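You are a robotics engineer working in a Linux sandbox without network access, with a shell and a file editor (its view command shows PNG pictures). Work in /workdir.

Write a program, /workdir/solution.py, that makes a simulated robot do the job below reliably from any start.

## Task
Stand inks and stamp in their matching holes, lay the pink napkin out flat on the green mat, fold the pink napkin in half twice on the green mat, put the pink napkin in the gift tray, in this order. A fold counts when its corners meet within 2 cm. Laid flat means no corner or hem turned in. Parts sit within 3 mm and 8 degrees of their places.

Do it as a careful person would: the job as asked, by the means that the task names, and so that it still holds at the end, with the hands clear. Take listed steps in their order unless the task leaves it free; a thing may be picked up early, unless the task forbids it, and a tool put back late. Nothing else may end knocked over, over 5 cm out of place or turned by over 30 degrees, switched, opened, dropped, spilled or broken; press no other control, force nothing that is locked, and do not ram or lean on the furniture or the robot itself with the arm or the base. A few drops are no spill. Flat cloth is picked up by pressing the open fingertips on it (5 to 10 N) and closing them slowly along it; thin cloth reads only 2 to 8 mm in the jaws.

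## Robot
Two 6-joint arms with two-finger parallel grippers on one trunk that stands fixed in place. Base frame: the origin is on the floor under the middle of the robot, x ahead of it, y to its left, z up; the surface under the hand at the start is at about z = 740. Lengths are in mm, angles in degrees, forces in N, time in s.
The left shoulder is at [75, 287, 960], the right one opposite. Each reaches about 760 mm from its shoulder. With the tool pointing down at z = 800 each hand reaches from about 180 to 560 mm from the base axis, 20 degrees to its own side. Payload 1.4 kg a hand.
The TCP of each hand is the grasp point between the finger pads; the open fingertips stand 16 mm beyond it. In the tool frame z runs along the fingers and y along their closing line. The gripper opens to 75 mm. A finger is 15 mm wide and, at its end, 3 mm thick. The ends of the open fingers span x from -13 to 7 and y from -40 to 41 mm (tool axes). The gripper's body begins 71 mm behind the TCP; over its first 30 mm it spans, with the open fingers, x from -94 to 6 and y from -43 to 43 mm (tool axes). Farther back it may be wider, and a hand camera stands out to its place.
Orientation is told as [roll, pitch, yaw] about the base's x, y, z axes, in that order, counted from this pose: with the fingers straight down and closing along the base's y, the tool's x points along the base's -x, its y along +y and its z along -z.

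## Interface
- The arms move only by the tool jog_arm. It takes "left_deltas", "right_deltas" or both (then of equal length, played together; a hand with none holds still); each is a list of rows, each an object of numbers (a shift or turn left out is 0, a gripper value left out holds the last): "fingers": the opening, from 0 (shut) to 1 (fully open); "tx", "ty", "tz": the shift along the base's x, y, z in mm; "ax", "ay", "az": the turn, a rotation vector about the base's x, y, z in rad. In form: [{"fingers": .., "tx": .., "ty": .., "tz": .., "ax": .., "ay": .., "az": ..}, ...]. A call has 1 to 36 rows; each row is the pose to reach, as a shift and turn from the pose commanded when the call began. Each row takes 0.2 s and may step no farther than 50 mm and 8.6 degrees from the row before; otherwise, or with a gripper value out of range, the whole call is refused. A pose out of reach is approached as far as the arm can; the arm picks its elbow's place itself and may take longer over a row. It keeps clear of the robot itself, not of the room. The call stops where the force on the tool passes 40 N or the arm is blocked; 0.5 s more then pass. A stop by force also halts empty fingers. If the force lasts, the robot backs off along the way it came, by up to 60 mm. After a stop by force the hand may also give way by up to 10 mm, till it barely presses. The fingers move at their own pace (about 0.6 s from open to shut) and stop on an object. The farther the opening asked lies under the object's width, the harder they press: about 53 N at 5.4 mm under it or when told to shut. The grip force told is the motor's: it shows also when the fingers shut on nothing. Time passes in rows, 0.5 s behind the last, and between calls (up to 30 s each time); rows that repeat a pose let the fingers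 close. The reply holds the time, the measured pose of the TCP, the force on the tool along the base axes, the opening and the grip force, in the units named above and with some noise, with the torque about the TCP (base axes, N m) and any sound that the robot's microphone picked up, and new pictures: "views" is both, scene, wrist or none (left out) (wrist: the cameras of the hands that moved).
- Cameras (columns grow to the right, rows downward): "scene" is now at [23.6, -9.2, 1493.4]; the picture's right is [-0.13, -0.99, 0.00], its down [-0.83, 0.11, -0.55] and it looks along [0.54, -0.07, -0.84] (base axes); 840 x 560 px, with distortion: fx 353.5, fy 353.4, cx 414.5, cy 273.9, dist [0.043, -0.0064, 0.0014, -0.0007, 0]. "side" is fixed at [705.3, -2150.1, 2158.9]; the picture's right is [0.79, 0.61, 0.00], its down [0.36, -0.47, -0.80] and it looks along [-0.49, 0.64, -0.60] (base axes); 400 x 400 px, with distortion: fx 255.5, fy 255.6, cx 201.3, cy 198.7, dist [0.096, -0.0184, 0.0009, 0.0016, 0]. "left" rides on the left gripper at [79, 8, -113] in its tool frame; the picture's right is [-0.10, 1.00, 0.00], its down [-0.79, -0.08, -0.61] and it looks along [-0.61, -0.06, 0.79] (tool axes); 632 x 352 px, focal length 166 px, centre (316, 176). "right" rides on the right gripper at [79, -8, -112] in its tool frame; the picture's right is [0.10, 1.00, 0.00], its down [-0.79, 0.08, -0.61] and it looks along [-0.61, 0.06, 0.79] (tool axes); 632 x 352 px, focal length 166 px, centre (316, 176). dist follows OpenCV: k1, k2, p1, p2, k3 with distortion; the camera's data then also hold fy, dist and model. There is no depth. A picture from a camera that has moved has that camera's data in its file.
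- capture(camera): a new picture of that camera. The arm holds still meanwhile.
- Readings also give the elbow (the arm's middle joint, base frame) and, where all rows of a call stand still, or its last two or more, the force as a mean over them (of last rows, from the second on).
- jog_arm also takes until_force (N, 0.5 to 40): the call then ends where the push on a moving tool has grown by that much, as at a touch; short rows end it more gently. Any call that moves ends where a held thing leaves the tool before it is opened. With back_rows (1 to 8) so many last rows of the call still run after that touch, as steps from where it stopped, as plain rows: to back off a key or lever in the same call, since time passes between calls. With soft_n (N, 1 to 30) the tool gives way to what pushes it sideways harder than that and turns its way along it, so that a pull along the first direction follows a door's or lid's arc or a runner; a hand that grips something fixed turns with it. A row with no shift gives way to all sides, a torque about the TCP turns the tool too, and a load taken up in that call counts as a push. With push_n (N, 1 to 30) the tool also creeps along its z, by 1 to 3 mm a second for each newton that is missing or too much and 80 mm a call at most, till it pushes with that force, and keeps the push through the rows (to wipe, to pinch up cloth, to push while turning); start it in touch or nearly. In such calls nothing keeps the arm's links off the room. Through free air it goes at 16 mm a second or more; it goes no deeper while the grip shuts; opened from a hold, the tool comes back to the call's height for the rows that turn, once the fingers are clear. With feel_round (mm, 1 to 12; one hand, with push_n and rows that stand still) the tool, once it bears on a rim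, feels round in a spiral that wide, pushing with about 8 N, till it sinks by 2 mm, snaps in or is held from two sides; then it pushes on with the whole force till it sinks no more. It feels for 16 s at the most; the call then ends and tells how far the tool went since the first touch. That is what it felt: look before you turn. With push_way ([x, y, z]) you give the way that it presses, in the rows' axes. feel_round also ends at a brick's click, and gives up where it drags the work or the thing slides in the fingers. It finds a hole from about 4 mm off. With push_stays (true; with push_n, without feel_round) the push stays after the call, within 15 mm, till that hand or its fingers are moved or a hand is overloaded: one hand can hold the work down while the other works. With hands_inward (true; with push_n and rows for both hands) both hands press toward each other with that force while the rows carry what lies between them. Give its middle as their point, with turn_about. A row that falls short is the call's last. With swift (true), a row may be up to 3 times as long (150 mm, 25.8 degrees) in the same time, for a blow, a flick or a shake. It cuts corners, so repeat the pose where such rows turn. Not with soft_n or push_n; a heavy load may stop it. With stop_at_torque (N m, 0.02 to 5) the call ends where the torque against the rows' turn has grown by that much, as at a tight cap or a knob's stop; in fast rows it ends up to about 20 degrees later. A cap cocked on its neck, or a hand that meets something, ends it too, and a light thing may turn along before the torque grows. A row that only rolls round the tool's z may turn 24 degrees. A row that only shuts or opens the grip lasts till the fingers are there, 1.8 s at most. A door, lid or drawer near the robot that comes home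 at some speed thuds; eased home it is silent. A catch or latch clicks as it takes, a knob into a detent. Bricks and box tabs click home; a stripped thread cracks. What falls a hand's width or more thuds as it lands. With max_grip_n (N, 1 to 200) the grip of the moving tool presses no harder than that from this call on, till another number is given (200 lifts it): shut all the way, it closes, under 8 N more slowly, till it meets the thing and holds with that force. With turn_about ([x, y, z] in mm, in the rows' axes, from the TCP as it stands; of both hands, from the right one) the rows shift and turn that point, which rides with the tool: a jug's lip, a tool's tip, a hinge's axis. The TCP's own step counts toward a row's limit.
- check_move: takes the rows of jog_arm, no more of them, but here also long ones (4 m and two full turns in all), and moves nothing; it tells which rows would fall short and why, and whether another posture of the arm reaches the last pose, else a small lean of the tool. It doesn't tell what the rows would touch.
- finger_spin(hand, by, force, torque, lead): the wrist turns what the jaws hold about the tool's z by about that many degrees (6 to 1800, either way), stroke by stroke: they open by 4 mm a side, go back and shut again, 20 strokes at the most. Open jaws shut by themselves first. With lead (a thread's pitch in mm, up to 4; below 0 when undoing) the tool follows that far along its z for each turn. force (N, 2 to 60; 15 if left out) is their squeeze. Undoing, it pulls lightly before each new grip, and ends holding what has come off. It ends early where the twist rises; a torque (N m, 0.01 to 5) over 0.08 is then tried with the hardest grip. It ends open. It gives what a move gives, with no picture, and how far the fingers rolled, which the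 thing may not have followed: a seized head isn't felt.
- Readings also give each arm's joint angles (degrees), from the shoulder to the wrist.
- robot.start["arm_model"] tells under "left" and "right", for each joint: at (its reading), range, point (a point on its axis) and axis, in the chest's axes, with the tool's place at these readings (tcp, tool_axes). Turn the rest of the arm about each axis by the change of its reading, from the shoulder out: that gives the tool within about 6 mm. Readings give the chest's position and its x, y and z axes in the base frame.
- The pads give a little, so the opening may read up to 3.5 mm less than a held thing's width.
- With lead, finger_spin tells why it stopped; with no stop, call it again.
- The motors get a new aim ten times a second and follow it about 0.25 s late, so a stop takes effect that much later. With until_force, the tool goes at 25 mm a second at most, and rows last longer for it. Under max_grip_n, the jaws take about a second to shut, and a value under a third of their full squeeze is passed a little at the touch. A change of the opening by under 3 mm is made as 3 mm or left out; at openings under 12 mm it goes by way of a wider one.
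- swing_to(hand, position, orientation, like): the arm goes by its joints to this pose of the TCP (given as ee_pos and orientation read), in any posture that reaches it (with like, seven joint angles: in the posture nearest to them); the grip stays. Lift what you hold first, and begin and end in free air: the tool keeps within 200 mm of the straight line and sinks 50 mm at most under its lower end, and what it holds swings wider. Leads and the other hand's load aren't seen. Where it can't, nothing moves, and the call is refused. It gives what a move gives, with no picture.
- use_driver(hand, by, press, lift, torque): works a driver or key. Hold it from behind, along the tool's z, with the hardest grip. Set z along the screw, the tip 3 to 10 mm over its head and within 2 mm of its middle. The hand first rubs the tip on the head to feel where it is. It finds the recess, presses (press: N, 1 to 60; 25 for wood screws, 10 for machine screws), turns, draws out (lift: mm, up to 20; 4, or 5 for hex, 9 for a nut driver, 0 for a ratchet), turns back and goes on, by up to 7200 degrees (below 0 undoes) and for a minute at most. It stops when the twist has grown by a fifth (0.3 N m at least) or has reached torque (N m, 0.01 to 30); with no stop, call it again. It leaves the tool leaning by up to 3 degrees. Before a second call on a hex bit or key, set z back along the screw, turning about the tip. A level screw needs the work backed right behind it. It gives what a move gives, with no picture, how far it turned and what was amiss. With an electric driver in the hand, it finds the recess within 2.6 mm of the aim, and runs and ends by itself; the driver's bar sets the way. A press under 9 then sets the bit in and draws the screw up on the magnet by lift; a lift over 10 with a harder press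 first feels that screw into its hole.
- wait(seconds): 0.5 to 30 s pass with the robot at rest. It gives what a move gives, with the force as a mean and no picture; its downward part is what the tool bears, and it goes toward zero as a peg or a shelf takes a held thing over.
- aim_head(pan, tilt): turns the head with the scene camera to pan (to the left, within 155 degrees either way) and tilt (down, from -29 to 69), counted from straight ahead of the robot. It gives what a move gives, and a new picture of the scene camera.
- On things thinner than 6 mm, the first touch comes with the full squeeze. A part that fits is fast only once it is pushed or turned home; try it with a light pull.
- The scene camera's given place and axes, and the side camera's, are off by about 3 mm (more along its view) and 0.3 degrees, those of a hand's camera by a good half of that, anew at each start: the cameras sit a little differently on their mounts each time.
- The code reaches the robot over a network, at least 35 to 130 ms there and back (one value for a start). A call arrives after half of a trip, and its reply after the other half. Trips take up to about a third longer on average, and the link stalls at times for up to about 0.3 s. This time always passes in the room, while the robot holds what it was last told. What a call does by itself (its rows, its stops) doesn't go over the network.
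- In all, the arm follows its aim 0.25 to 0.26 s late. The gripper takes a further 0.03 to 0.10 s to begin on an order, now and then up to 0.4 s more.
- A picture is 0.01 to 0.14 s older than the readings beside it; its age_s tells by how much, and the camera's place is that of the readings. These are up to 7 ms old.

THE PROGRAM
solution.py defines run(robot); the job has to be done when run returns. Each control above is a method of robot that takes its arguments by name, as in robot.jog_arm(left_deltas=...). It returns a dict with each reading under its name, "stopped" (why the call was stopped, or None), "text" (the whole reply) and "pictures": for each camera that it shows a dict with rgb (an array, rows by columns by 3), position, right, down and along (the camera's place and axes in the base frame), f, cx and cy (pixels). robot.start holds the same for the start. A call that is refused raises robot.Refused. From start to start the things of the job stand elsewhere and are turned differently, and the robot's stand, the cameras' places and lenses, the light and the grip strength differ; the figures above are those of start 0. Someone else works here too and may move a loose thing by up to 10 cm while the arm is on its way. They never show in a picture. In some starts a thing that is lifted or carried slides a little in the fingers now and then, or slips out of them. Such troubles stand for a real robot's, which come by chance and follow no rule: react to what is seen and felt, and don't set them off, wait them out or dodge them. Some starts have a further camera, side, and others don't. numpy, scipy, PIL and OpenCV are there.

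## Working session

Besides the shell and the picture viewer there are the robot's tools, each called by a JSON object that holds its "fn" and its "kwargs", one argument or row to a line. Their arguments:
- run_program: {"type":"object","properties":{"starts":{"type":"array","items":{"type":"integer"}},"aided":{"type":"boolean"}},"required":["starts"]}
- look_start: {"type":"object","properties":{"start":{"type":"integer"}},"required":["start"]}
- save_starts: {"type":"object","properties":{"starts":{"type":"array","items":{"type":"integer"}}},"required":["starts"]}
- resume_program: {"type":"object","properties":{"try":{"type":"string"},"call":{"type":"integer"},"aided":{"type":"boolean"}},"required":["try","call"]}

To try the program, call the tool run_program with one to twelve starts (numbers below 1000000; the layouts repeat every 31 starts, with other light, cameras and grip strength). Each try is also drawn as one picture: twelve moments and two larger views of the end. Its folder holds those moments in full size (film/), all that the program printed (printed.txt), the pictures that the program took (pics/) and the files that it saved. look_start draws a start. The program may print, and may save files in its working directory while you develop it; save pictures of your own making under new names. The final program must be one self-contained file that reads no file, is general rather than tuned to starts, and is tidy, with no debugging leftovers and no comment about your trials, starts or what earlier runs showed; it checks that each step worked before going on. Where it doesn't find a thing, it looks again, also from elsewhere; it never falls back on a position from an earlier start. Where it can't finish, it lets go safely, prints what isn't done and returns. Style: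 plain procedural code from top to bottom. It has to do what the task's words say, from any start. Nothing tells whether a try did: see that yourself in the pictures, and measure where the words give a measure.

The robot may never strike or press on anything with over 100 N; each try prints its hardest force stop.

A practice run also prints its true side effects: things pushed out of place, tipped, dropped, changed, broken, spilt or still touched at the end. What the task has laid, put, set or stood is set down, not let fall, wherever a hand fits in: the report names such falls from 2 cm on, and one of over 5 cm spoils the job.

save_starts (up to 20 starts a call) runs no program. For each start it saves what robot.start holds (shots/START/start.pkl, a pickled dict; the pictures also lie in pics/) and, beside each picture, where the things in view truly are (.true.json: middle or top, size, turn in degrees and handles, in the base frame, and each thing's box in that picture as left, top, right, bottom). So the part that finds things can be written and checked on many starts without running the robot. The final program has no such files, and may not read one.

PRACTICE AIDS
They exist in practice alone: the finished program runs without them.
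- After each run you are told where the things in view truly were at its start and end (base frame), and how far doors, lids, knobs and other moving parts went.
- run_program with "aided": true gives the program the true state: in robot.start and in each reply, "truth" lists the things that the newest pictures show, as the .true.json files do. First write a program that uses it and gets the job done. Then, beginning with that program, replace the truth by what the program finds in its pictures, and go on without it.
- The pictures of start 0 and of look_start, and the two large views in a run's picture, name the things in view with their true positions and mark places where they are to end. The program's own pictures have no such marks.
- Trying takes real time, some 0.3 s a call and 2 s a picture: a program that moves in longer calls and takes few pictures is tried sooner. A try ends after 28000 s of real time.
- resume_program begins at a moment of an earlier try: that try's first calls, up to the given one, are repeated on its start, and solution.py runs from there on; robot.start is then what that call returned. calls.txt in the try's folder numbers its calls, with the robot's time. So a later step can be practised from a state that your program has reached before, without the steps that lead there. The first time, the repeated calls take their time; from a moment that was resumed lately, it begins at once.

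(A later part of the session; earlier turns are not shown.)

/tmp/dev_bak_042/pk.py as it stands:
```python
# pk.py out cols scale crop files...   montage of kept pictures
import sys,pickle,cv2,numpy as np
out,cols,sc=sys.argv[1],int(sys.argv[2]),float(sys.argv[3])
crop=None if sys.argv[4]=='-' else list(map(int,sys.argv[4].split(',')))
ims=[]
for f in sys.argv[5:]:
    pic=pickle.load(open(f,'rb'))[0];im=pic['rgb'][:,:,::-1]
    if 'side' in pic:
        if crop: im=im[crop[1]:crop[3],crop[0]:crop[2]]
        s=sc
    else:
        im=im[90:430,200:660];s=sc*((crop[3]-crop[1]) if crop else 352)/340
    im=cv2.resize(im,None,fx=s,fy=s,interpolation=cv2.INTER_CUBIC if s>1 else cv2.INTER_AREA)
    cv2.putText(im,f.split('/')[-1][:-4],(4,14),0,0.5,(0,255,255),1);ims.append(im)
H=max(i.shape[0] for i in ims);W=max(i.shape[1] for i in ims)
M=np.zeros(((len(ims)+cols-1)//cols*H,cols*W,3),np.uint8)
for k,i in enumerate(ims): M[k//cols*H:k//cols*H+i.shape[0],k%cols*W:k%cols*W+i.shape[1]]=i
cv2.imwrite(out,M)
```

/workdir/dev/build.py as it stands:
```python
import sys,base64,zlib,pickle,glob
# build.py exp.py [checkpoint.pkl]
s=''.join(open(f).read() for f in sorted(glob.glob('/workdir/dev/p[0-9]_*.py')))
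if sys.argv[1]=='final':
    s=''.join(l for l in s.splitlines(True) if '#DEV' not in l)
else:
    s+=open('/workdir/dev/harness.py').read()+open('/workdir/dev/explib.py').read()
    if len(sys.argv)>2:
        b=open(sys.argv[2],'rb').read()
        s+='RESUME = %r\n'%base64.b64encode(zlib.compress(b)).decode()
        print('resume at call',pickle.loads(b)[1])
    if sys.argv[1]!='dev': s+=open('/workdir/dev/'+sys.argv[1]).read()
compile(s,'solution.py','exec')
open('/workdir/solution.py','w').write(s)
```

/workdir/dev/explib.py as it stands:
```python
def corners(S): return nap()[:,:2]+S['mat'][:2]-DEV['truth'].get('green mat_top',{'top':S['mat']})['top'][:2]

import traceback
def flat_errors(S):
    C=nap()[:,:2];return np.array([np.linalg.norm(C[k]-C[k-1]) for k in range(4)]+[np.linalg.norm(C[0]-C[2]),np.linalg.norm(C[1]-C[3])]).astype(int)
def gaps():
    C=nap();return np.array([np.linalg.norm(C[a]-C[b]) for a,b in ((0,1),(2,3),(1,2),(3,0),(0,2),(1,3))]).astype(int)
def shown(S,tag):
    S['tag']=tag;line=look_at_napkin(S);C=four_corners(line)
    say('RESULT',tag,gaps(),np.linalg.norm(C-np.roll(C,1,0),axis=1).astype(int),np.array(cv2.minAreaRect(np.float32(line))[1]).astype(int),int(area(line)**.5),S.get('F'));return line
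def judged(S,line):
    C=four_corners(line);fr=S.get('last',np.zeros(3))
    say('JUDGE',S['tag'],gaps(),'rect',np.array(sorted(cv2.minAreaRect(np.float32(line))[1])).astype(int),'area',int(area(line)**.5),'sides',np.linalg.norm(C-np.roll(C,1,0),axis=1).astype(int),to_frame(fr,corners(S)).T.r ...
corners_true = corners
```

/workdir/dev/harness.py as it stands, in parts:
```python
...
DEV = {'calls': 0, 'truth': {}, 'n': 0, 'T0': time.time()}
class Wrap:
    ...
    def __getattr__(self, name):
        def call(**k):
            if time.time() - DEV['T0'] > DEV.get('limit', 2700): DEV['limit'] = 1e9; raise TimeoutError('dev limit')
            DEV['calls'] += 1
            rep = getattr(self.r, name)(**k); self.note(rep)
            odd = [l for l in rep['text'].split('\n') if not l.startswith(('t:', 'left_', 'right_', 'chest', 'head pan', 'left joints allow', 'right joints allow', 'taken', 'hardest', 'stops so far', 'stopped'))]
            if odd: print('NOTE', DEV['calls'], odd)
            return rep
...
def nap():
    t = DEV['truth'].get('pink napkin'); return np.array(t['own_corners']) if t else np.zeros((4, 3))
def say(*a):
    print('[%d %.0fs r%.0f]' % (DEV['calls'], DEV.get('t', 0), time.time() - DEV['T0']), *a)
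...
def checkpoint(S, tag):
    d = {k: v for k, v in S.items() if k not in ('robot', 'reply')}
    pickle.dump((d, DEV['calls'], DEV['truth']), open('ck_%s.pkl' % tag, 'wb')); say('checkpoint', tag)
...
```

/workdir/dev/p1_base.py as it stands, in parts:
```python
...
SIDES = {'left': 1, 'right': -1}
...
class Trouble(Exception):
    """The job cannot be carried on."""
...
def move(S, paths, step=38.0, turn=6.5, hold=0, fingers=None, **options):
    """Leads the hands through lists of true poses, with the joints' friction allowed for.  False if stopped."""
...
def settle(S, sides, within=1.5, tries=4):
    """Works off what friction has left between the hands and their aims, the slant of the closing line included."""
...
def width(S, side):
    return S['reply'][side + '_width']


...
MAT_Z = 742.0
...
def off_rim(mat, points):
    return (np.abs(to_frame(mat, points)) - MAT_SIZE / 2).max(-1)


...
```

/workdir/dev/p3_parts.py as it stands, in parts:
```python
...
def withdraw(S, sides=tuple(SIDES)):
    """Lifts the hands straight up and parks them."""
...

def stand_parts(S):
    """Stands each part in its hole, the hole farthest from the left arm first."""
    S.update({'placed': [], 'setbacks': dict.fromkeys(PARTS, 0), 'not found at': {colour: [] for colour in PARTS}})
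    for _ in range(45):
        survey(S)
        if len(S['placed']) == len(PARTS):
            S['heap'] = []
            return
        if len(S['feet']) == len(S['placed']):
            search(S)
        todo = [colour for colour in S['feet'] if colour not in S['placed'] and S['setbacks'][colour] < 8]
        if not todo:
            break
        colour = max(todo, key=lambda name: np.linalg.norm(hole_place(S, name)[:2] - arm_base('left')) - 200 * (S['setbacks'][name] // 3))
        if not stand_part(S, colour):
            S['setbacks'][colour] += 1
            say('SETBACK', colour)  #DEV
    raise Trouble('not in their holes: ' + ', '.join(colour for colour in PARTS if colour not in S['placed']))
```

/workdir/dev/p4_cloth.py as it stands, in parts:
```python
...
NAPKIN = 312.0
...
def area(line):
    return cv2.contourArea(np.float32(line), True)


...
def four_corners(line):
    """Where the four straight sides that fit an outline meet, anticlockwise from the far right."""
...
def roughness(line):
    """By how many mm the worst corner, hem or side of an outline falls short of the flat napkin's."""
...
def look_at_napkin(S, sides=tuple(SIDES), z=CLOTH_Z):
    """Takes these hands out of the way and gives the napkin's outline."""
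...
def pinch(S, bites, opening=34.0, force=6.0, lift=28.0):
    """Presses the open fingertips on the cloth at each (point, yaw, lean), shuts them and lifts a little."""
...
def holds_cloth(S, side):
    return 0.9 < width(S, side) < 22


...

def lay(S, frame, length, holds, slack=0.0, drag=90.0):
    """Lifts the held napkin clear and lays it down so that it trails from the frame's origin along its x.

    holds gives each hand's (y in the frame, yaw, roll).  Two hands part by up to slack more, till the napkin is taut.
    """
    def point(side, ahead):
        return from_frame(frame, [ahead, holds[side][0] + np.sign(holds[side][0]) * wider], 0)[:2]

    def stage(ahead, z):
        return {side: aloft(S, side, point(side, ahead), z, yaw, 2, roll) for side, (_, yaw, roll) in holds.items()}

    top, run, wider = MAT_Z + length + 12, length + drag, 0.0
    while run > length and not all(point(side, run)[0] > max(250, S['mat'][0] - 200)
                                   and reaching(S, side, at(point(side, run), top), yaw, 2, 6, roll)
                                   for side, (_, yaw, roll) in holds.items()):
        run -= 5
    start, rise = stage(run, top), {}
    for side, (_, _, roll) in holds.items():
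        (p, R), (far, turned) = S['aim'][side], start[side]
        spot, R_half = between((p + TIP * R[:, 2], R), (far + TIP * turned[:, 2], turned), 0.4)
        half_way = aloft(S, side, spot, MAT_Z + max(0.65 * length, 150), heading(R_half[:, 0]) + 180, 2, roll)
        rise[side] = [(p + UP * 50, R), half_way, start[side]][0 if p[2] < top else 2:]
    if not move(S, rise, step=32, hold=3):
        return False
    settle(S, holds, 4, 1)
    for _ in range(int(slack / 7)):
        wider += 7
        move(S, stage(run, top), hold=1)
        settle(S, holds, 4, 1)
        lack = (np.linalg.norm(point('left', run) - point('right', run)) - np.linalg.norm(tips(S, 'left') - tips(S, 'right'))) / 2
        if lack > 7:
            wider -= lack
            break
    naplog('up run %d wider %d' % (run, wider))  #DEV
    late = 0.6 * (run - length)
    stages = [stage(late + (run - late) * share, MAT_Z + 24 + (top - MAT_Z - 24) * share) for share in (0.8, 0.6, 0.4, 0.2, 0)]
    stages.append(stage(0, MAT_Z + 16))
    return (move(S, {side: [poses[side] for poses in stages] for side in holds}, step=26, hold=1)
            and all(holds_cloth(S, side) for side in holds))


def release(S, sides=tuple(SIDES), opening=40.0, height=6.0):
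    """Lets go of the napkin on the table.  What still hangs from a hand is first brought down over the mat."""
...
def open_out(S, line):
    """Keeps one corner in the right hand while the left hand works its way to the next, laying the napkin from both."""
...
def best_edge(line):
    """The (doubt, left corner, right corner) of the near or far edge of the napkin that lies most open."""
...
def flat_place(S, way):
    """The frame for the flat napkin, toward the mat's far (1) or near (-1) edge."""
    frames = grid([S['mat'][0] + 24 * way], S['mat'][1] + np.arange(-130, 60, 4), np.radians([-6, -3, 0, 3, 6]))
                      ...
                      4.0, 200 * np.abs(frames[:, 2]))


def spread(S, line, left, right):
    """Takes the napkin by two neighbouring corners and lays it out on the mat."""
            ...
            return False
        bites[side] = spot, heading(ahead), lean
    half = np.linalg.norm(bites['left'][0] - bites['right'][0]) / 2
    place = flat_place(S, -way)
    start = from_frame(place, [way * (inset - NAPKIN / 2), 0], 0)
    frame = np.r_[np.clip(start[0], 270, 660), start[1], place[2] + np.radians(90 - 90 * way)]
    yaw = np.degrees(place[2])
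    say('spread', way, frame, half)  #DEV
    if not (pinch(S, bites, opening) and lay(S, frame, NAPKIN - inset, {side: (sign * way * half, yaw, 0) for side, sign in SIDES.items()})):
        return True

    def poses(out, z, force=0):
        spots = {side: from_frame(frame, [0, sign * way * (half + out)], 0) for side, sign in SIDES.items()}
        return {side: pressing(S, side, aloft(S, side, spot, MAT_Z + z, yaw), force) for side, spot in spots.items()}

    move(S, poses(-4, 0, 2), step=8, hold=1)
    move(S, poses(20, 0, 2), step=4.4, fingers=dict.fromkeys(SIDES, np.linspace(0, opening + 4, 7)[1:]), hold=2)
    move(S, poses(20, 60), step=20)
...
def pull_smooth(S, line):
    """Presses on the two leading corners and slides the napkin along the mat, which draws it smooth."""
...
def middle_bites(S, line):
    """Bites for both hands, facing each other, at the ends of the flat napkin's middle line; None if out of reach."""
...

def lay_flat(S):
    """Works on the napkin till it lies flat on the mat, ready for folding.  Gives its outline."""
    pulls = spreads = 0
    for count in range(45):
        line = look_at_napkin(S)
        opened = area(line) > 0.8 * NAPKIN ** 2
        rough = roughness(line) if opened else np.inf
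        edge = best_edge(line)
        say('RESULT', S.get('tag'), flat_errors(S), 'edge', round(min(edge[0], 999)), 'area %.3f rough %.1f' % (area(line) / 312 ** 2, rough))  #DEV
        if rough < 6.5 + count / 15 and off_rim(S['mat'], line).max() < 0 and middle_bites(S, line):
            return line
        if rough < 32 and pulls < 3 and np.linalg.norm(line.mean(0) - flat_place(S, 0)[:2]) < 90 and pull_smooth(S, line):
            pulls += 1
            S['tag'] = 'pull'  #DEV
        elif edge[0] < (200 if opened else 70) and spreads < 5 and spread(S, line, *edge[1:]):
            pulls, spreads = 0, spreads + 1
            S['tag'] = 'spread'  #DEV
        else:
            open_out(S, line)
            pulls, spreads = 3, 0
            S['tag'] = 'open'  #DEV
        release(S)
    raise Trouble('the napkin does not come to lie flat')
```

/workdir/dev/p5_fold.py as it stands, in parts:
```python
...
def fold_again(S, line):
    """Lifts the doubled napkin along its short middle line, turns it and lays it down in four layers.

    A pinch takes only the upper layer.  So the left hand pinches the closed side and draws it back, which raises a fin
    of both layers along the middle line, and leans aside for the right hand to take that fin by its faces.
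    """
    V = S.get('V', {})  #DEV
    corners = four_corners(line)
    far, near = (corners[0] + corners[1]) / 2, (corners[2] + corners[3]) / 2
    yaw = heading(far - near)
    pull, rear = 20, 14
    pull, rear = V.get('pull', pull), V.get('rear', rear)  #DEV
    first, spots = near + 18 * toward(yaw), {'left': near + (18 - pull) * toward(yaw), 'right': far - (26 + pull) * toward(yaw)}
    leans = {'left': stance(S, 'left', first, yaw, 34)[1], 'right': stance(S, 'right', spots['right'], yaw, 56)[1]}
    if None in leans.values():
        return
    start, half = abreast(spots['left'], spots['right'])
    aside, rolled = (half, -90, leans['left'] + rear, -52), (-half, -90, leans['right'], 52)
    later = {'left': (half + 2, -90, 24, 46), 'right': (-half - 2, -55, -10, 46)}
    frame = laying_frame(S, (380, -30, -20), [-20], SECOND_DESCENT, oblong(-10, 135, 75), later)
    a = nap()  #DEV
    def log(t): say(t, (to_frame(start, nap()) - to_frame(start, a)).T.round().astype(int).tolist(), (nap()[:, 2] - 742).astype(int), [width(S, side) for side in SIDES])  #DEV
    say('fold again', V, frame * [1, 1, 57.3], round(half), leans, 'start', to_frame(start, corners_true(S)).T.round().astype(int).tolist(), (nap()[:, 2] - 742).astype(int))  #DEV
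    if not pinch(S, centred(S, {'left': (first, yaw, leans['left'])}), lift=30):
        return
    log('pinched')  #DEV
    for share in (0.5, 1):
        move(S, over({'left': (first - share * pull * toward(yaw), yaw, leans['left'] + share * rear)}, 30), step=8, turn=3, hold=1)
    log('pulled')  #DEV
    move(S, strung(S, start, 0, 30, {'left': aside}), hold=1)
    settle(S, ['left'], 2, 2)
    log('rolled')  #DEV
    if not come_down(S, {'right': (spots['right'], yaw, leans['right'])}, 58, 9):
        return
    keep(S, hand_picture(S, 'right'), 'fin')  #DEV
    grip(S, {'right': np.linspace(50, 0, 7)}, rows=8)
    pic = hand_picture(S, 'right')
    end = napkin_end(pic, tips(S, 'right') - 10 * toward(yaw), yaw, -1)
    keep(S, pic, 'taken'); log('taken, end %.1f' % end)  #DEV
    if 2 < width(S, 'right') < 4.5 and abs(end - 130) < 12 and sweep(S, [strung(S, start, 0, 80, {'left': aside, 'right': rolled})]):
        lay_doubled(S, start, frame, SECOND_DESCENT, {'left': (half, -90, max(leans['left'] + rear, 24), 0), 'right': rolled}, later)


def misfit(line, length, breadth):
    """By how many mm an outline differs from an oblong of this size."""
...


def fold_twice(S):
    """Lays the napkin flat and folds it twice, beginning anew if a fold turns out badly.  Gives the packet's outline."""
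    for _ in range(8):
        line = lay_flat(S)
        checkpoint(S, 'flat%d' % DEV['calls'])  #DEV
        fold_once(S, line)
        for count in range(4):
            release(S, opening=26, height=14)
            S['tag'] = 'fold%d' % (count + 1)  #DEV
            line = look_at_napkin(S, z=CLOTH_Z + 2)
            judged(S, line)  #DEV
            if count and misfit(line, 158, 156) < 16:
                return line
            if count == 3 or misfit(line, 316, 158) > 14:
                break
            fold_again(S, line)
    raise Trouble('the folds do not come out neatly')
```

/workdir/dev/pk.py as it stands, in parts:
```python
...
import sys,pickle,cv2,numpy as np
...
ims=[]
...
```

View /tmp/b.png

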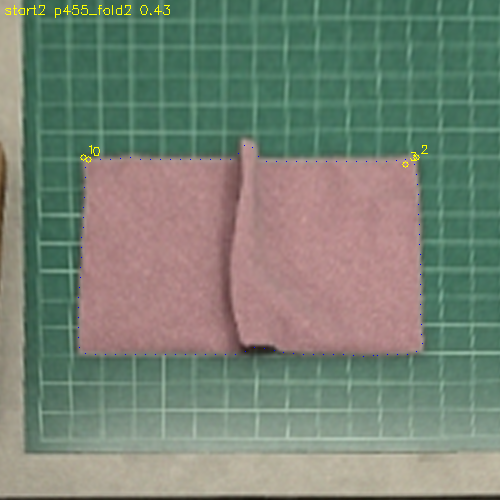

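```bash
cd /workdir; tail -22 runs/069_start2/calls.txt | cut -c1-260; python3 dev/pk.py /tmp/a.png 2 2 166,60,466,260 runs/069_start2/p4*_{right_fin,right_taken}.pkl runs/068_start2/p4*_{right_fin,right_taken}.pkl
```

```text
434 692.0 s jog_arm
435 699.1 s jog_arm
436 701.1 s jog_arm
437 702.5 s jog_arm
438 703.9 s jog_arm
439 706.6 s jog_arm
440 707.5 s jog_arm
441 708.5 s jog_arm
442 712.1 s jog_arm
443 713.1 s jog_arm
444 714.2 s jog_arm
445 715.2 s jog_arm
446 716.2 s jog_arm
447 717.2 s jog_arm
448 718.0 s jog_arm
449 725.1 s jog_arm
450 725.9 s jog_arm
451 727.1 s jog_arm
452 728.5 s jog_arm
453 729.6 s jog_arm
454 733.0 s jog_arm
455 733.1 s capture
```

View /tmp/a.png

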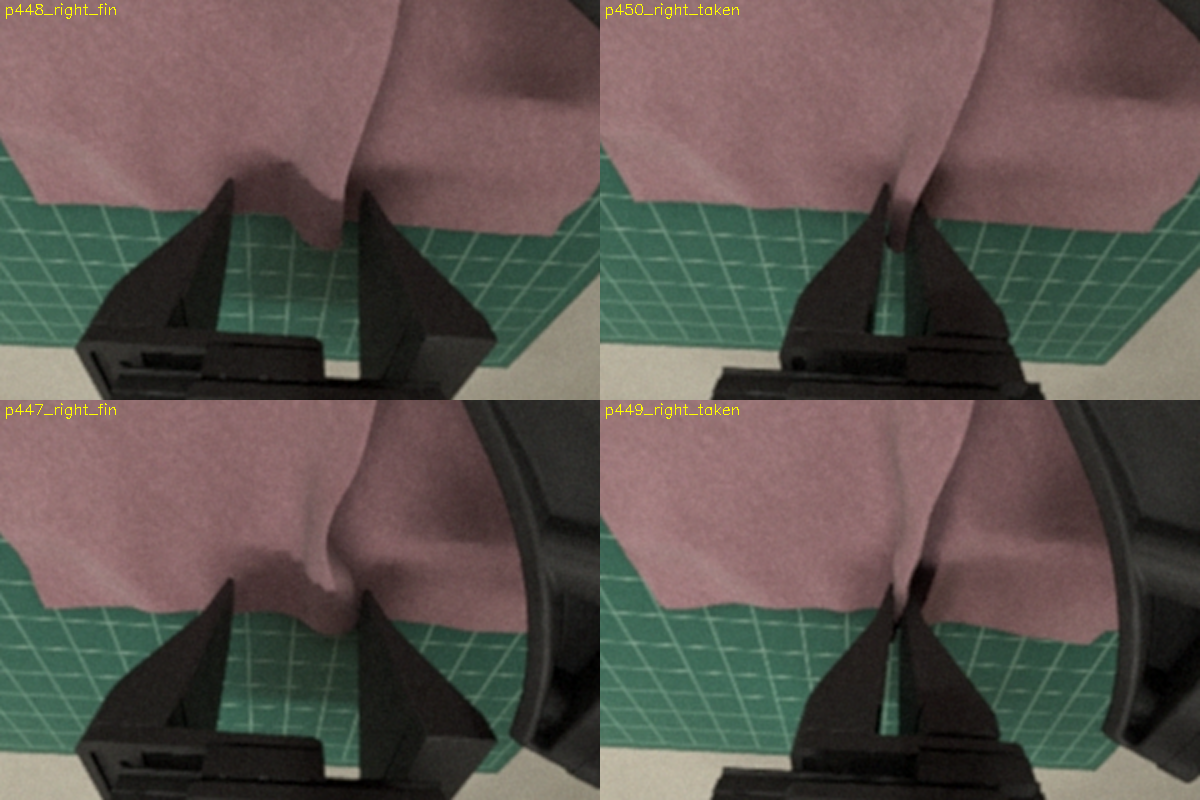

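```bash
cd /workdir; python3 - <<'E'
s=open('dev/p5_fold.py').read()
s=s.replace("2 < width(S, 'right') < 4.5 and abs(end - 130) < 12","2 < width(S, 'right') < 14 and abs(end - 130) < 14")
s=s.replace("""    V = S.get('V', {})  #DEV
""","").replace("""    pull, rear = V.get('pull', pull), V.get('rear', rear)  #DEV
""","").replace("say('fold again', V, ","say('fold again', ")
s=s.replace("""            if count and misfit(line, 158, 156) < 16:
                return line
            if count == 3 or misfit(line, 316, 158) > 14:
                break
            fold_again(S, line)
""","""            checkpoint(S, 'folded%d' % DEV['calls'])  #DEV
            if count and misfit(line, 158, 156) < 16 and gaps().max() > 21: break  #DEV
            if count and misfit(line, 158, 156) < 16:
                return line
            if count == 3 or misfit(line, 316, 158) > 14:
                break
            fold_again(S, line)
        if misfit(line, 290, 160) < 45:
            spread(S, line, *four_corners(line)[1::-1])
            release(S)
""")
open('dev/p5_fold.py','w').write(s)
s=open('dev/p4_cloth.py').read()
s=s.replace("def lay(S, frame, length, holds, slack=0.0, drag=90.0):","def lay(S, frame, length, holds, slack=0.0, brush=0.0):")
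s=s.replace("""Two hands part by up to slack more, till the napkin is taut.
""","""Two hands part by up to slack more, till the napkin is taut.
    With brush, the lower edge is first trailed that far the other way, so that what is turned up there falls open.
""")
s=s.replace("MAT_Z + length + 12, length + drag, 0.0","MAT_Z + length + 12, length + 90, 0.0")
s=s.replace("start, rise = stage(run, top), {}","start, rise = stage(run - brush, top), {}")
s=s.replace("""    settle(S, holds, 4, 1)
    for _ in range(int(slack / 7)):""","""    if brush: say('before brush', nap().astype(int).tolist())  #DEV
    if brush and not follow([stage(run - share * brush, top - drop) for share, drop in ((1, 35), (0.55, 90), (0.25, 90), (0, 0))], 3):
        return False
    settle(S, holds, 4, 1)
    for _ in range(int(slack / 7)):""")
s=s.replace("""    top, run, wider = MAT_Z""","""    def follow(stages, hold):
        return move(S, {side: [poses[side] for poses in stages] for side in holds}, step=26, hold=hold)

    top, run, wider = MAT_Z""")
s=s.replace("""    stages.append(stage(0, MAT_Z + 16))
    return (move(S, {side: [poses[side] for poses in stages] for side in holds}, step=26, hold=1)
            and all(holds_cloth(S, side) for side in holds))
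""","""    return follow(stages + [stage(0, MAT_Z + 16)], 1) and all(holds_cloth(S, side) for side in holds)
""")
s=s.replace("""    if not (pinch(S, bites, opening) and lay(S, frame, NAPKIN - inset, {side: (sign * way * half, yaw, 0) for side, sign in SIDES.items()})):
""","""    holds = {side: (sign * way * half, yaw, 0) for side, sign in SIDES.items()}
    if not (pinch(S, bites, opening) and lay(S, frame, NAPKIN - inset, holds, brush=140)):
""")
a=s.index("def lay_flat")
s=s[:a]+'''def lay_flat(S):
    """Works on the napkin till it lies flat on the mat, ready for folding.  Gives its outline."""
    pulls, spreads = 0, []
    for count in range(45):
        line = look_at_napkin(S)
        opened = area(line) > 0.8 * NAPKIN ** 2
        rough = roughness(line) if opened else np.inf
        edge = best_edge(line)
        in_vain = len(spreads) > 3 or (len(spreads) > 1 and 32 < rough > spreads[-1] - 8)
        say('RESULT', S.get('tag'), flat_errors(S), 'edge', round(min(edge[0], 999)), 'area %.3f rough %.1f' % (area(line) / 312 ** 2, rough))  #DEV
        if rough < min(6.5 + pulls + count / 20, 9.5) and off_rim(S['mat'], line).max() < 0 and middle_bites(S, line):
            return line
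        if (rough < 32 and spreads and pulls < (3 if rough < 12 else 2) and np.linalg.norm(line.mean(0) - flat_place(S, 0)[:2]) < 90
                and pull_smooth(S, line)):
            pulls += 1
            S['tag'] = 'pull'  #DEV
        elif edge[0] < (200 if opened else 70) and not in_vain and spread(S, line, *edge[1:]):
            pulls, spreads = 0, spreads + [min(rough, 999)]
            S['tag'] = 'spread'  #DEV
        else:
            open_out(S, line)
            pulls, spreads = 0, []
            S['tag'] = 'open'  #DEV
        release(S)
    raise Trouble('the napkin does not come to lie flat')
'''
open('dev/p4_cloth.py','w').write(s)
s=open('dev/p7_main.py').read()
s=s.replace("""        stand_parts(S)
""","""        try: stand_parts(S)  #DEV
        except Trouble as t: say('PARTS FAILED', t); withdraw(S)  #DEV
        if 0:  #DEV
            pass  #DEV
        #stand_parts(S)
""") if 0 else s
open('dev/p7_main.py','w').write(s)
E
cat dev/p3_parts.py
```

```text
# ---------------------------------------------------------------- keeping clear of things

WALL_FROM_MAT = 545.0
TRUNK_X = 165.0
TRUNK_Z = 842.0
CAMERA = np.array([79.0, 0.0, -112.0])


def hand_points(opening):
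    """Points on the fingers, the gripper's body and the camera, in the tool's axes."""
    points = [(7 - share * (20 + 0.8 * (TIP - z)), way * (opening / 2 + outer * thick), z)
              for z, thick in ((16, 3), (6, 7), (-4, 11), (-14, 15), (-26, 21), (-40, 30), (-55, 38))
              for share in (0, 0.33, 0.67, 1) for way in (-1, 1) for outer in (0, 1)]
    return np.vstack([points, grid([-94, -70, -45, -20, 6], [-43, -20, 0, 20, 43], [-71]),
                      grid([62, 85, 108], [-26, 0, 26], [-95, -140])])


def off_tray(S, points):
    """How far points are from the tray, seen from above."""
    return np.linalg.norm(np.maximum(np.abs(to_frame(S['tray'], points)) - TRAY_HALF, 0), axis=-1)


def within_floor(S, points):
    """How far points are inside the walls round the tray's free floor, seen from above."""
    return (FLOOR_HALF - np.abs(to_frame(S['tray'], points) - FLOOR_MIDDLE)).min(-1)


def room(S, side, pose, points, spared=None):
    """How far these points of the hand, and the arm, keep from the table, wall, trunk, tray and standing things."""
    p, R = pose
    body, points = points[:, 2] < -60, points @ R.T + p
    pan, shoulder, elbow, wrist = joints_for(S, side, p, R)[:4]
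    link = rot([0, 0, pan]) @ rot([0, shoulder + elbow + wrist, 0])
    motors = p + R @ [-44, 0, -166] + np.array([[105, 0, 0], [0, 0, 74], [0, 0, -50]]) @ link.T
    gaps = [points[body, 2].min() - MAT_Z,
            S['mat'][1] + WALL_FROM_MAT - max(points[:, 1].max(), motors[:, 1].max() + 45),
            np.maximum(points[:, 0] - TRUNK_X, points[:, 2] - TRUNK_Z).min(),
            (np.linalg.norm(points[:, :2] - arm_base(side), axis=1) - np.interp(points[:, 2], (920, 960), (62, 90))).min(),
            np.max([off_tray(S, points), within_floor(S, points), points[:, 2] - RIM_Z + 6], 0).min()]
    posts = [(*foot[:2], 13, foot[2] + 40) for colour, foot in S['feet'].items() if colour != spared]
    posts += [(*foot[:2], 11.5, foot[2] + 58) for colour, foot in S['feet'].items() if colour != spared]
    for x, y, radius, top in posts + S['heap']:
        gaps.append(np.maximum(np.hypot(points[:, 0] - x, points[:, 1] - y) - radius, points[:, 2] - top).min())
    return min(gaps)


def strain(S, side, pose, points):
    """The cost of a pose that is near the joints' limits or near other things."""
    spare = margin(S, side, *pose)
    if spare < 2:
        return np.inf
    gap = room(S, side, pose, points)
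    return 0.6 * max(10 - spare, 0) + max(9 - gap, 0) + 20 * max(2 - gap, 0)


def best_grasp(S, side, colour, foot, leans, grips, picking):
    """The cheapest (cost, yaw, lean, grip) for holding a part that stands at foot.  For picking it has to be in sight."""
    bearing = heading(foot[:2] - arm_base(side))
    best = (np.inf, None, None, None)
    for height, size in grips:
        points = hand_points(size + (20 if picking else 8))
        for turn, lean in grid(np.arange(-90, 91, 10), leans):
            cost = abs(turn) / 12 + abs(lean - 12) / 5 + (height - 28) / 2 + 4 * S['setbacks'][colour] * S['dice'].random()
            cost += 4 * max(-SIDES[side] * bearing - 62, 0)
            if cost < best[0]:
                R = tool(bearing + turn, lean)
                low, high = tips_at(foot + UP * height, R), tips_at(foot + UP * (height + 70), R)
                spare = min(margin(S, side, *low), margin(S, side, *high))
                if spare > 3:
                    gap = min(room(S, side, low, points, colour), room(S, side, high, points, colour))
                    cost += 0.6 * max(14 - spare, 0) + 0.8 * max(10 - gap, 0) + 5 * max(3 - gap, 0)
                    for p in (low[0], high[0])[:2 * picking]:
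                        sight = np.linspace(CAMERA, R.T @ (foot - p), 20)[:-2]
                        cost += 1.5 * np.clip(8 - room(S, side, (p, R), sight, colour), 0, 12)
                    best = min(best, (cost, bearing + turn, lean, (height, size)), key=lambda entry: entry[0])
    return best


def round_the_base(side, start, goal):
    """Poses from start to goal on a way that keeps off the arm's own base."""
    way = []
    for share in np.linspace(0, 1, 2 + int(np.linalg.norm(goal[0] - start[0]) / 80))[1:]:
        p, R = between(start, goal, share)
        outward = p[:2] - arm_base(side)
        least = min(300, np.linalg.norm(start[0][:2] - arm_base(side)) + 500 * share,
                    np.linalg.norm(goal[0][:2] - arm_base(side)) + 500 * (1 - share))
        way.append((at(arm_base(side) + unit(outward) * max(np.linalg.norm(outward), least), p[2]), R))
    return way


def travel(S, side, goal, clear=870.0, **options):
    """Takes an empty hand up, across and down to a pose, its fingertips at least this high on the way."""
    start = S['aim'][side]
    first, last = [(at(p, max(p[2], clear - TIP * R[2, 2])), R) for p, R in (start, goal)]
    way = [first] if start[0][2] < first[0][2] - 5 else []
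    if first[0][2] > last[0][2] + 120:
        first = at(0.3 * start[0] + 0.7 * goal[0], last[0][2] + 70), between(start, goal, 0.7)[1]
        way.append(first)
    return move(S, {side: way + round_the_base(side, first, last) + [goal]}, step=42, **options)


def withdraw(S, sides=tuple(SIDES)):
    """Lifts the hands straight up and parks them."""
    paths = {}
    for side in sides:
        p, R = S['aim'][side]
        if np.linalg.norm(p - parked(side)[0]) > 10:
            paths[side] = [(at(p, max(p[2], 880)), R), parked(side)]
    if paths and not move(S, paths, step=44, hold=1):
        park(S, sides)


# ---------------------------------------------------------------- standing the inks and the stamp in their holes

def hole_place(S, colour):
    return from_frame(S['tray'], HOLES[colour], FLOOR_Z)


def look_for_tray(S):
    """Finds the tray, turning the head if need be, and gives the picture."""
    withdraw(S)
    for pan in (None, 20, -20, 0):
        if pan is not None:
            S['robot'].aim_head(pan=pan, tilt=56)
        pic = head_picture(S)
        tray = find_tray(pic, S['mat'][:2] + [-200, 40], S['mat'][:2] + [250, 500])
        if tray is not None:
            S['tray'] = tray
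            S['feet'] = {colour: hole_place(S, colour) for colour in S['placed']}
            return pic
    raise Trouble('the gift tray is not in view')


def sightings(S, pic, colour, least):
    """The places beside the tray where a picture shows this part standing, the likeliest first."""
    return [foot for score, foot in standing_parts(pic, colour, S['mat'][:2] + [-260, -620], S['mat'][:2] + [330, 300])
            if score > least and off_tray(S, foot) > 10
            and sum(np.linalg.norm(foot - wrong) < 15 for wrong in S['not found at'][colour]) < 3]


def note_parts(S, pic):
    """Notes where the picture shows those parts standing whose places are not known."""
    for colour in PARTS:
        if colour not in S['feet'] and (found := sightings(S, pic, colour, 0.15)):
            S['feet'][colour] = found[0]


def seated(S, pic, colour):
    """How well a picture fits the part standing in its hole."""
    near = hole_place(S, colour) + grid(np.arange(-6, 7), np.arange(-6, 7), [0])
    return part_scores(pic, likeness(pic, colour), PARTS[colour], near, np.tile(UP, (len(near), 1))).max()


def survey(S):
    """Looks for the tray, the parts and the napkin's heap with the head camera."""
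    before = S.get('tray')
    pic = look_for_tray(S)
    keep(S, pic, 'survey')  #DEV
    if before is None or np.linalg.norm(S['tray'][:2] - before[:2]) > 35:
        S['tray home'] = S['tray']
    S['placed'] = [colour for colour in PARTS if seated(S, pic, colour) > (0.22 if colour in S['placed'] else 0.4)
                   or colour in S['placed'] and not sightings(S, pic, colour, 0.4)]
    S['feet'] = {colour: hole_place(S, colour) for colour in S['placed']}
    note_parts(S, pic)
    cells = from_frame(S['mat'], grid(np.arange(-220, 380, 30), np.arange(-560, 300, 30)), TABLE_Z + 15)
    pink = sample(cv2.blur(likeness(pic, 'pink'), (7, 7)), project(pic, cells)) > 0.6
    S['heap'] = [(x, y, 22, 795) for x, y, _ in cells[pink]]


def search(S):
    """Looks over the table with the hands' cameras till a part that is not in its hole shows."""
    for side, ahead, aside in (('right', -60, -330), ('right', 60, -300), ('right', 0, -80), ('left', 0, 120), ('left', 0, 330)):
        spot = at(np.maximum(S['mat'][:2] + [ahead, aside], [350, -520]), 900)
        found = reaching(S, side, spot, None, 0)
        if found and travel(S, side, tips_at(spot, tool(*found)), hold=2):
            note_parts(S, hand_picture(S, side))
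        withdraw(S)
        if len(S['feet']) > len(S['placed']):
            return


def sight_part(S, side, colour, foot, reach, least):
    """Where the hand's camera sees the part standing, near a place, or None."""
    pic = hand_picture(S, side)
    keep(S, pic, colour)  #DEV
    found = standing_parts(pic, colour, foot - reach, foot + reach, foot[2])
    say('sight', colour, [(round(float(a), 2), b - foot) for a, b in found[:2]])  #DEV
    if not found or found[0][0] < least:
        return None
    return fit_part(pic, PARTS[colour], found[0][1], UP, np.eye(6)[:2])[0]


def take_part(S, side, colour, yaw, lean, hold):
    """Grips a standing part.  Gives its foot and axis in the tool's axes, or None if it is not in the hand."""
    foot, R, (height, size) = S['feet'][colour], tool(yaw, lean), hold
    if not travel(S, side, tips_at(foot + UP * 85, R), hold=1, fingers={side: size + 20}):
        return None
    seen = sight_part(S, side, colour, foot, 40, 0.24)
    if seen is None or np.linalg.norm(seen - foot) > 20:
        S['not found at'][colour].append(foot)
        return None
    move(S, {side: tips_at(seen + UP * 66, R)}, step=20, hold=1)
    settle(S, [side], 3, 2)
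    if not move(S, {side: tips_at(seen + UP * height, R)}, step=15, hold=1):
        return None
    settle(S, [side], 2, 3)
    seen = sight_part(S, side, colour, seen, 9, 0.13)
    if seen is None:
        return None
    move(S, {side: tips_at(seen + UP * height, R)}, hold=1)
    settle(S, [side], 1.5, 3)
    grip(S, {side: [size + 10, size + 3, 0, 0, 0]}, rows=5)
    say('gripped', width(S, side), miss(S, side))  #DEV
    if not size - 7 < width(S, side) < size + 7:
        grip(S, {side: size + 20})
        return None
    pic = hand_picture(S, side)
    keep(S, pic, 'held')  #DEV
    exact = place_by_mat(pic, S['mat'], False) if off_rim(S['mat'], seen) < 0 else None
    p, R = hand(S, side)
    if exact:
        back = camera_axes(pic) @ camera_axes(exact).T
        p, R = exact['position'] + back.T @ (p - pic['position']), back.T @ R
    seen = at(p + TIP * R[:, 2], MAT_Z if exact else foot[2])
    seen = fit_part(exact or pic, PARTS[colour], seen, UP, np.eye(6)[:2])[0]
    say('held', exact is not None, 'err', truth_error(S, colour, seen), R.T @ (seen - p - TIP * R[:, 2]))  #DEV
    return {'foot': R.T @ (seen - p), 'axis': R.T @ UP, 'width': width(S, side), 'lean': lean, 'from': (seen, yaw)}


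def holding(held, foot, yaw):
    """The hand's pose that has the held part upright with its foot at a point."""
    R = tool(yaw, held['lean'])
    R = rot(np.cross(R @ held['axis'], UP)) @ R
    return foot - R @ held['foot'], R


def still_held(S, side, held):
    return width(S, side) > held['width'] - 8


def carry_part(S, side, colour, held, foot, yaw):
    """Carries the held part to a point, as low as the things on the way allow.  False if it did not get there."""
    start, goal = S['aim'][side], holding(held, foot, yaw)
    ring = np.c_[circle((0, 0), PARTS[colour]['radius'], 8), np.zeros(8)]
    points = np.vstack([hand_points(held['width']), held['foot'] + ring @ start[1]])
    low = (start[0] + start[1] @ held['foot'])[2]
    for z in (758, 785, 820):
        way = [(start[0] + UP * (max(z, foot[2], low) - low), start[1])]
        way += round_the_base(side, way[0], (goal[0] + UP * max(z - foot[2], 0), goal[1]))
        poses = [between(a, b, share) for a, b in zip(way, way[1:]) for share in np.linspace(0.1, 1, 10)]
        if all(room(S, side, pose, points, colour) > 12 for pose in poses[:-1]):
            break
    say('carry at', z)  #DEV
    return (move(S, {side: way[0]}, step=18) and move(S, {side: way[1:] + [goal]}, step=28, hold=1)
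            and still_held(S, side, held))


def let_go(S, side, opening):
    """Opens the fingers a little and lifts them off what they held."""
    grip(S, {side: opening}, rows=4)
    p, R = hand(S, side)
    S['aim'][side] = p, R
    move(S, {side: (p + UP * 50, R)}, step=14)


def set_down(S, side, colour, held, foot, yaw):
    """Stands the held part at a point or, if the way there is barred, where it was taken from."""
    for foot, yaw in ((foot, yaw), held['from'], held['from']):
        if not still_held(S, side, held) or carry_part(S, side, colour, held, foot + UP * 12, yaw):
            break
    if still_held(S, side, held):
        p, R = S['aim'][side]
        move(S, {side: (p - UP * ((p + R @ held['foot'] - foot)[2] + 5), R)}, step=6, hold=2)
        say('set down', miss(S, side))  #DEV
    let_go(S, side, held['width'] + 22)


def elbow_room(S, colour, spots):
    """How far spots on the table are from the tray, the napkin and the other parts."""
    others = [foot[:2] for name, foot in S['feet'].items() if name != colour] + [post[:2] for post in S['heap']]
    return np.min([off_tray(S, spots)] + [np.linalg.norm(spots[:, :2] - other, axis=1) for other in others], 0)


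def hand_over(S, colour, lean, hold):
    """Stands the part on a free spot of the mat where the left hand can take it with this lean, or else nearer to there."""
    foot = S['feet'][colour]
    spots = from_frame(S['mat'], grid(np.arange(-150, 100, 25), np.arange(-175, 176, 25)), MAT_Z)
    far = np.max([np.linalg.norm(spots[:, :2] - arm_base(side), axis=1) for side in SIDES], 0)
    costs = np.maximum(far, 420) + 4 * np.maximum(90 - elbow_room(S, None, spots), 0) + np.maximum(310 - spots[:, 0], 0)
    options = []
    for spot in spots[np.argsort(costs)[:6]]:
        options.append((best_grasp(S, 'left', colour, spot, [lean], [hold], True)[0] + 0.5 * len(options), spot))
    spot = min(options, key=lambda option: option[0])[1]
    options = [(*best_grasp(S, side, colour, foot, np.arange(-36, 62, 6), PARTS[colour]['grips'], True), side) for side in SIDES]
    cost, yaw, lean, hold, side = min(options, key=lambda option: option[0])
    say('hand over', side, colour, spot, cost, yaw, lean, hold)  #DEV
    held = cost < np.inf and take_part(S, side, colour, yaw, lean, hold)
    if not held:
        return False
    spots = spot + grid(np.arange(-150, 51, 25), np.arange(-350, 1, 25), [0])
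    spots = spots[(elbow_room(S, colour, spots) > 50) & (np.abs(off_rim(S['mat'], spots)) > 20) & (spots[:, 0] > TRUNK_X + 75)]
    for spot in sorted(spots, key=lambda other: np.linalg.norm(other - spot)):
        cost, yaw = best_grasp(S, side, colour, spot, [lean], [hold], False)[:2]
        if cost < 30:
            set_down(S, side, colour, held, at(spot, MAT_Z if off_rim(S['mat'], spot) < 0 else TABLE_Z), yaw)
            return True
    set_down(S, side, colour, held, *held['from'])
    return False


def sight_hole(S, colour):
    """The hole's mouth as the left hand's camera sees it, or None."""
    pic = hand_picture(S, 'left')
    keep(S, pic, 'hole')  #DEV
    seen = place_by_tray(pic, S['tray'], S['placed'])
    if seen is None:
        return None
    mouth = from_frame(S['tray'], HOLES[colour], STRIP_Z)
    return pic['position'] + camera_axes(pic) @ camera_axes(seen).T @ (mouth - seen['position'])


def insert_part(S, colour, held, yaw):
    """Dips the tilted part's near edge into the hole, draws it against the wall, rights it and pushes it home."""
    radius = PARTS[colour]['radius']
    ahead, left = at(toward(yaw), 0), at(toward(yaw + 90), 0)

    def tilted(mouth, off, z, tilt):
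        p, R = holding(held, mouth, yaw)
        edge, turn = mouth - radius * ahead, rot(-np.radians(tilt) * left)
        return edge + turn @ (p - edge) + off * ahead + z * UP, turn @ R

    def foot():
        p, R = hand(S, 'left')
        return p + R @ held['foot']

    for pull in (1.5, 2.5, 3.5):
        mouth = sight_hole(S, colour)
        if mouth is None:
            return False
        move(S, {'left': tilted(mouth, 5, 8, 12)}, step=10, turn=4, hold=1)
        settle(S, ['left'], 2, 2)
        mouth = sight_hole(S, colour)
        if mouth is None:
            return False
        move(S, {'left': tilted(mouth, 5, 4, 12)}, hold=1)
        settle(S, ['left'], 1.5, 3)
        fr = np.r_[mouth[:2], np.radians(yaw)]  #DEV
        say('above', to_frame(fr, foot()), (foot() - mouth)[2].round(1), 'true', truth_hole(colour))  #DEV
        move(S, {'left': tilted(mouth, 3, -2, 12)}, step=4, hold=1)
        for count, (z, tilt) in enumerate(((-4, 12), (-8, 12), (-11, 10), (-14, 8), (-17, 5), (-20, 3))):
            if foot()[2] > mouth[2] - 12:
                move(S, {'left': tilted(mouth, -3 - pull * min(count, 4), z, tilt)}, step=4, turn=0.8, hold=1)
                say((z, tilt), to_frame(fr, foot()), (foot() - mouth)[2].round(1), S['reply']['left_force'])  #DEV
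        for row in ((-3, -21, 3), (-1, -27, 0)):
            move(S, {'left': tilted(mouth, *row)}, step=4, turn=0.8, hold=1)
            say(row, to_frame(fr, foot()), (foot() - mouth)[2].round(1), S['reply']['left_force'])  #DEV
        if foot()[2] < mouth[2] - 13 and still_held(S, 'left', held):
            let_go(S, 'left', held['width'] + 10)
            pic = hand_picture(S, 'left')
            keep(S, pic, 'in' + colour); say('seated', colour, seated(S, pic, colour), truth_hole(colour))  #DEV
            return seated(S, pic, colour) > 0.05
        move(S, {'left': holding(held, mouth + UP * 15, yaw)}, step=8, hold=1)
    return False


def stand_part(S, colour):
    """Takes a part one step on: over to the left hand, or into its hole.  False after a setback."""
    hole, foot = hole_place(S, colour), S['feet'][colour]
    cost, yaw, lean, hold = best_grasp(S, 'left', colour, hole, np.arange(-6, 58, 4), PARTS[colour]['grips'], False)
    say('==', colour, hole, cost, yaw, lean, hold, foot)  #DEV
    if cost == np.inf:
        return False
    cost, pick_yaw = best_grasp(S, 'left', colour, foot, [lean], [hold], True)[:2]
    if cost > 30 + 4 * S['setbacks'][colour] or off_rim(S['mat'], foot) > -20:
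        return hand_over(S, colour, lean, hold)
    held = take_part(S, 'left', colour, pick_yaw, lean, hold)
    if held is None:
        return False
    if carry_part(S, 'left', colour, held, at(hole, STRIP_Z + 20), yaw) and insert_part(S, colour, held, yaw):
        S['placed'].append(colour)
        return True
    if width(S, 'left') < held['width'] + 5:
        set_down(S, 'left', colour, held, *held['from'])
    return False


def stand_parts(S):
    """Stands each part in its hole, the hole farthest from the left arm first."""
    S.update({'placed': [], 'setbacks': dict.fromkeys(PARTS, 0), 'not found at': {colour: [] for colour in PARTS}})
    for _ in range(45):
        survey(S)
        if len(S['placed']) == len(PARTS):
            S['heap'] = []
            return
        if len(S['feet']) == len(S['placed']):
            search(S)
        todo = [colour for colour in S['feet'] if colour not in S['placed'] and S['setbacks'][colour] < 8]
        if not todo:
            break
        colour = max(todo, key=lambda name: np.linalg.norm(hole_place(S, name)[:2] - arm_base('left')) - 200 * (S['setbacks'][name] // 3))
        if not stand_part(S, colour):
            S['setbacks'][colour] += 1
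            say('SETBACK', colour)  #DEV
    raise Trouble('not in their holes: ' + ', '.join(colour for colour in PARTS if colour not in S['placed']))
```

```bash
cd /workdir; cat >> dev/explib.py <<'E'
_stand_parts=stand_parts
def stand_parts(S):
    try: _stand_parts(S)
    except Trouble as t: say('PARTS FAILED',t); S['heap']=[]; withdraw(S)
E
sed -i "s/DEV.get('limit', 2700)/DEV.get('limit', 3900)/" dev/harness.py; python3 dev/build.py dev; cat dev/mock.py | head -50; cat dev/log.sh; ls runs/053_start0/*.pkl | head -80 | tr '\n' ' '
```

```text
# mock.py checkpoint.pkl head pictures...  : runs solution.py on a perfect robot that shows these pictures in turn
import sys,pickle,base64,zlib,os,numpy as np
src=open('/workdir/solution.py').read();G={};exec(compile(src,'solution.py','exec'),G)
ck=open(sys.argv[1],'rb').read();G['RESUME']=base64.b64encode(zlib.compress(ck)).decode();S0=pickle.loads(ck)[0]
pics=[pickle.load(open(f,'rb'))[0] for f in sys.argv[2:]];os.chdir('/tmp/x')
Rot=G['Rotation'];DOWN=G['DOWN']
class Mock:
    Refused=ValueError
    def __init__(s):
        s.pose={k:G['forward'](k,S0['command'][k]) for k in ('left','right')};s.w=dict(left=75,right=75);s.t=0;s.start=s.reply()
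    def reply(s):
        r={'t':s.t,'stopped':None,'text':'t: 0','pictures':{k:s.pic(k) for k in s.pose}}
        for k,(p,R) in s.pose.items():
            r[k+'_ee_pos']=list(p);r[k+'_orientation']=list(Rot.from_matrix(R@DOWN).as_euler('xyz',degrees=True));r[k+'_width']=s.w[k];r[k+'_force']=[0,0,0];r[k+'_joint angles']=[0]*7
        return r
    def pic(s,k):
        p,R=s.pose[k];A=R@np.array([[0,1,0],[-.79,0,-.61],[-.61,0,.79]]).T
        return dict(rgb=np.zeros((352,632,3),np.uint8),position=p+R@[79,0,-112],right=A[:,0],down=A[:,1],along=A[:,2],f=166,cx=316,cy=176)
    def jog_arm(s,**k):
        for side in s.pose:
            rows=k.get(side+'_deltas')
            if not rows: continue
            p0,R0=last=s.pose[side];assert len(rows)<=36
            for r in rows:
                p=p0+[r.get(a,0) for a in('tx','ty','tz')];R=G['rot']([r.get(a,0) for a in('ax','ay','az')])@R0
                assert np.linalg.norm(p-last[0])<=50 and np.degrees(np.linalg.norm(G['rotvec'](R@last[1].T)))<=8.6
                last=p,R
                if 'fingers' in r: s.w[side]=max(75*r['fingers'],1.5)
            s.pose[side]=last;n=len(rows)
            if os.environ.get('V'): print('   ',side,n,(p+16*R[:,2]).round(),np.degrees(G['inverse'](side,p,R)).round(),s.w[side])
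        s.t+=0.2*n+0.6;return s.reply()
    def wait(s,**k): return s.reply()
    def aim_head(s,**k): return s.capture()
    def capture(s,**k):
        r=s.reply();r['pictures']={'scene':G['nudged'](pics.pop(0) if len(pics)>1 else pics[0],-S0['head error'])};return r
G['run'](Mock())
# log.sh N : printed lines of the newest run (or run N)
d=$(ls -d /workdir/runs/${1:-}*_start* | tail -1); echo $d; grep -v '^ *$' $d/printed.txt | sed 's/array//g; s/, dtype=float32//g; s/  */ /g' | cut -c1-${2:-200}
runs/053_start0/ck_flat465.pkl runs/053_start0/ck_flat722.pkl runs/053_start0/ck_parts.pkl runs/053_start0/ck_ready.pkl runs/053_start0/p029_head_survey.pkl runs/053_start0/p031_right_blue.pkl runs/053_start0/p038_right_blue.pkl runs/053_start0/p042_right_held.pkl runs/053_start0/p049_head_survey.pkl runs/053_start0/p051_left_blue.pkl runs/053_start0/p057_left_blue.pkl runs/053_start0/p063_left_held.pkl runs/053_start0/p066_left_hole.pkl runs/053_start0/p070_left_hole.pkl runs/053_start0/p083_head_survey.pkl runs/053_start0/p085_right_red.pkl runs/053_start0/p090_right_red.pkl runs/053_start0/p093_right_held.pkl runs/053_start0/p100_head_survey.pkl runs/053_start0/p102_left_red.pkl runs/053_start0/p107_left_red.pkl runs/053_start0/p113_left_held.pkl runs/053_start0/p116_left_hole.pkl runs/053_start0/p120_left_hole.pkl runs/053_start0/p134_head_survey.pkl runs/053_start0/p136_right_yellow.pkl runs/053_start0/p143_right_yellow.pkl runs/053_start0/p149_right_held.pkl runs/053_start0/p156_head_survey.pkl runs/053_start0/p158_left_yellow.pkl runs/053_start0/p164_left_yellow.pkl runs/053_start0/p167_left_held.pkl runs/053_start0/p170_left_hole.pkl runs/053_start0/p174_left_hole.pkl runs/053_start0/p187_head_survey.pkl runs/053_start0/p189_right_green.pkl runs/053_start0/p194_right_green.pkl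 runs/053_start0/p197_right_held.pkl runs/053_start0/p204_head_survey.pkl runs/053_start0/p206_left_green.pkl runs/053_start0/p214_left_green.pkl runs/053_start0/p218_left_held.pkl runs/053_start0/p221_left_hole.pkl runs/053_start0/p225_left_hole.pkl runs/053_start0/p239_head_survey.pkl runs/053_start0/p241_right_brown.pkl runs/053_start0/p248_right_brown.pkl runs/053_start0/p252_right_held.pkl runs/053_start0/p259_head_survey.pkl runs/053_start0/p261_left_brown.pkl runs/053_start0/p269_left_brown.pkl runs/053_start0/p274_left_held.pkl runs/053_start0/p277_left_hole.pkl runs/053_start0/p281_left_hole.pkl runs/053_start0/p295_head_survey.pkl runs/053_start0/p313_head_.pkl runs/053_start0/p326_head_kite.pkl runs/053_start0/p337_head_open.pkl runs/053_start0/p349_head_kite.pkl runs/053_start0/p365_head_kite.pkl runs/053_start0/p392_head_chord.pkl runs/053_start0/p414_head_chord.pkl runs/053_start0/p419_head_open.pkl runs/053_start0/p437_head_spread.pkl runs/053_start0/p441_head_pull.pkl runs/053_start0/p453_head_pull.pkl runs/053_start0/p465_head_pull.pkl runs/053_start0/p484_head_fold1.pkl runs/053_start0/p524_head_fold2.pkl runs/053_start0/p525_head_fold2.pkl runs/053_start0/p538_head_kite.pkl runs/053_start0/p554_head_kite.pkl runs/053_start0/p568_head_chord.pkl runs/053_start0/p598_head_chord.pkl runs/053_start0/p619_head_chord.pkl runs/053_start0/p624_head_open.pkl runs/053_start0/p644_head_spread.pkl runs/053_start0/p656_head_pull.pkl runs/053_start0/p668_head_pull.pkl runs/053_start0/p680_head_pull.pkl 
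```

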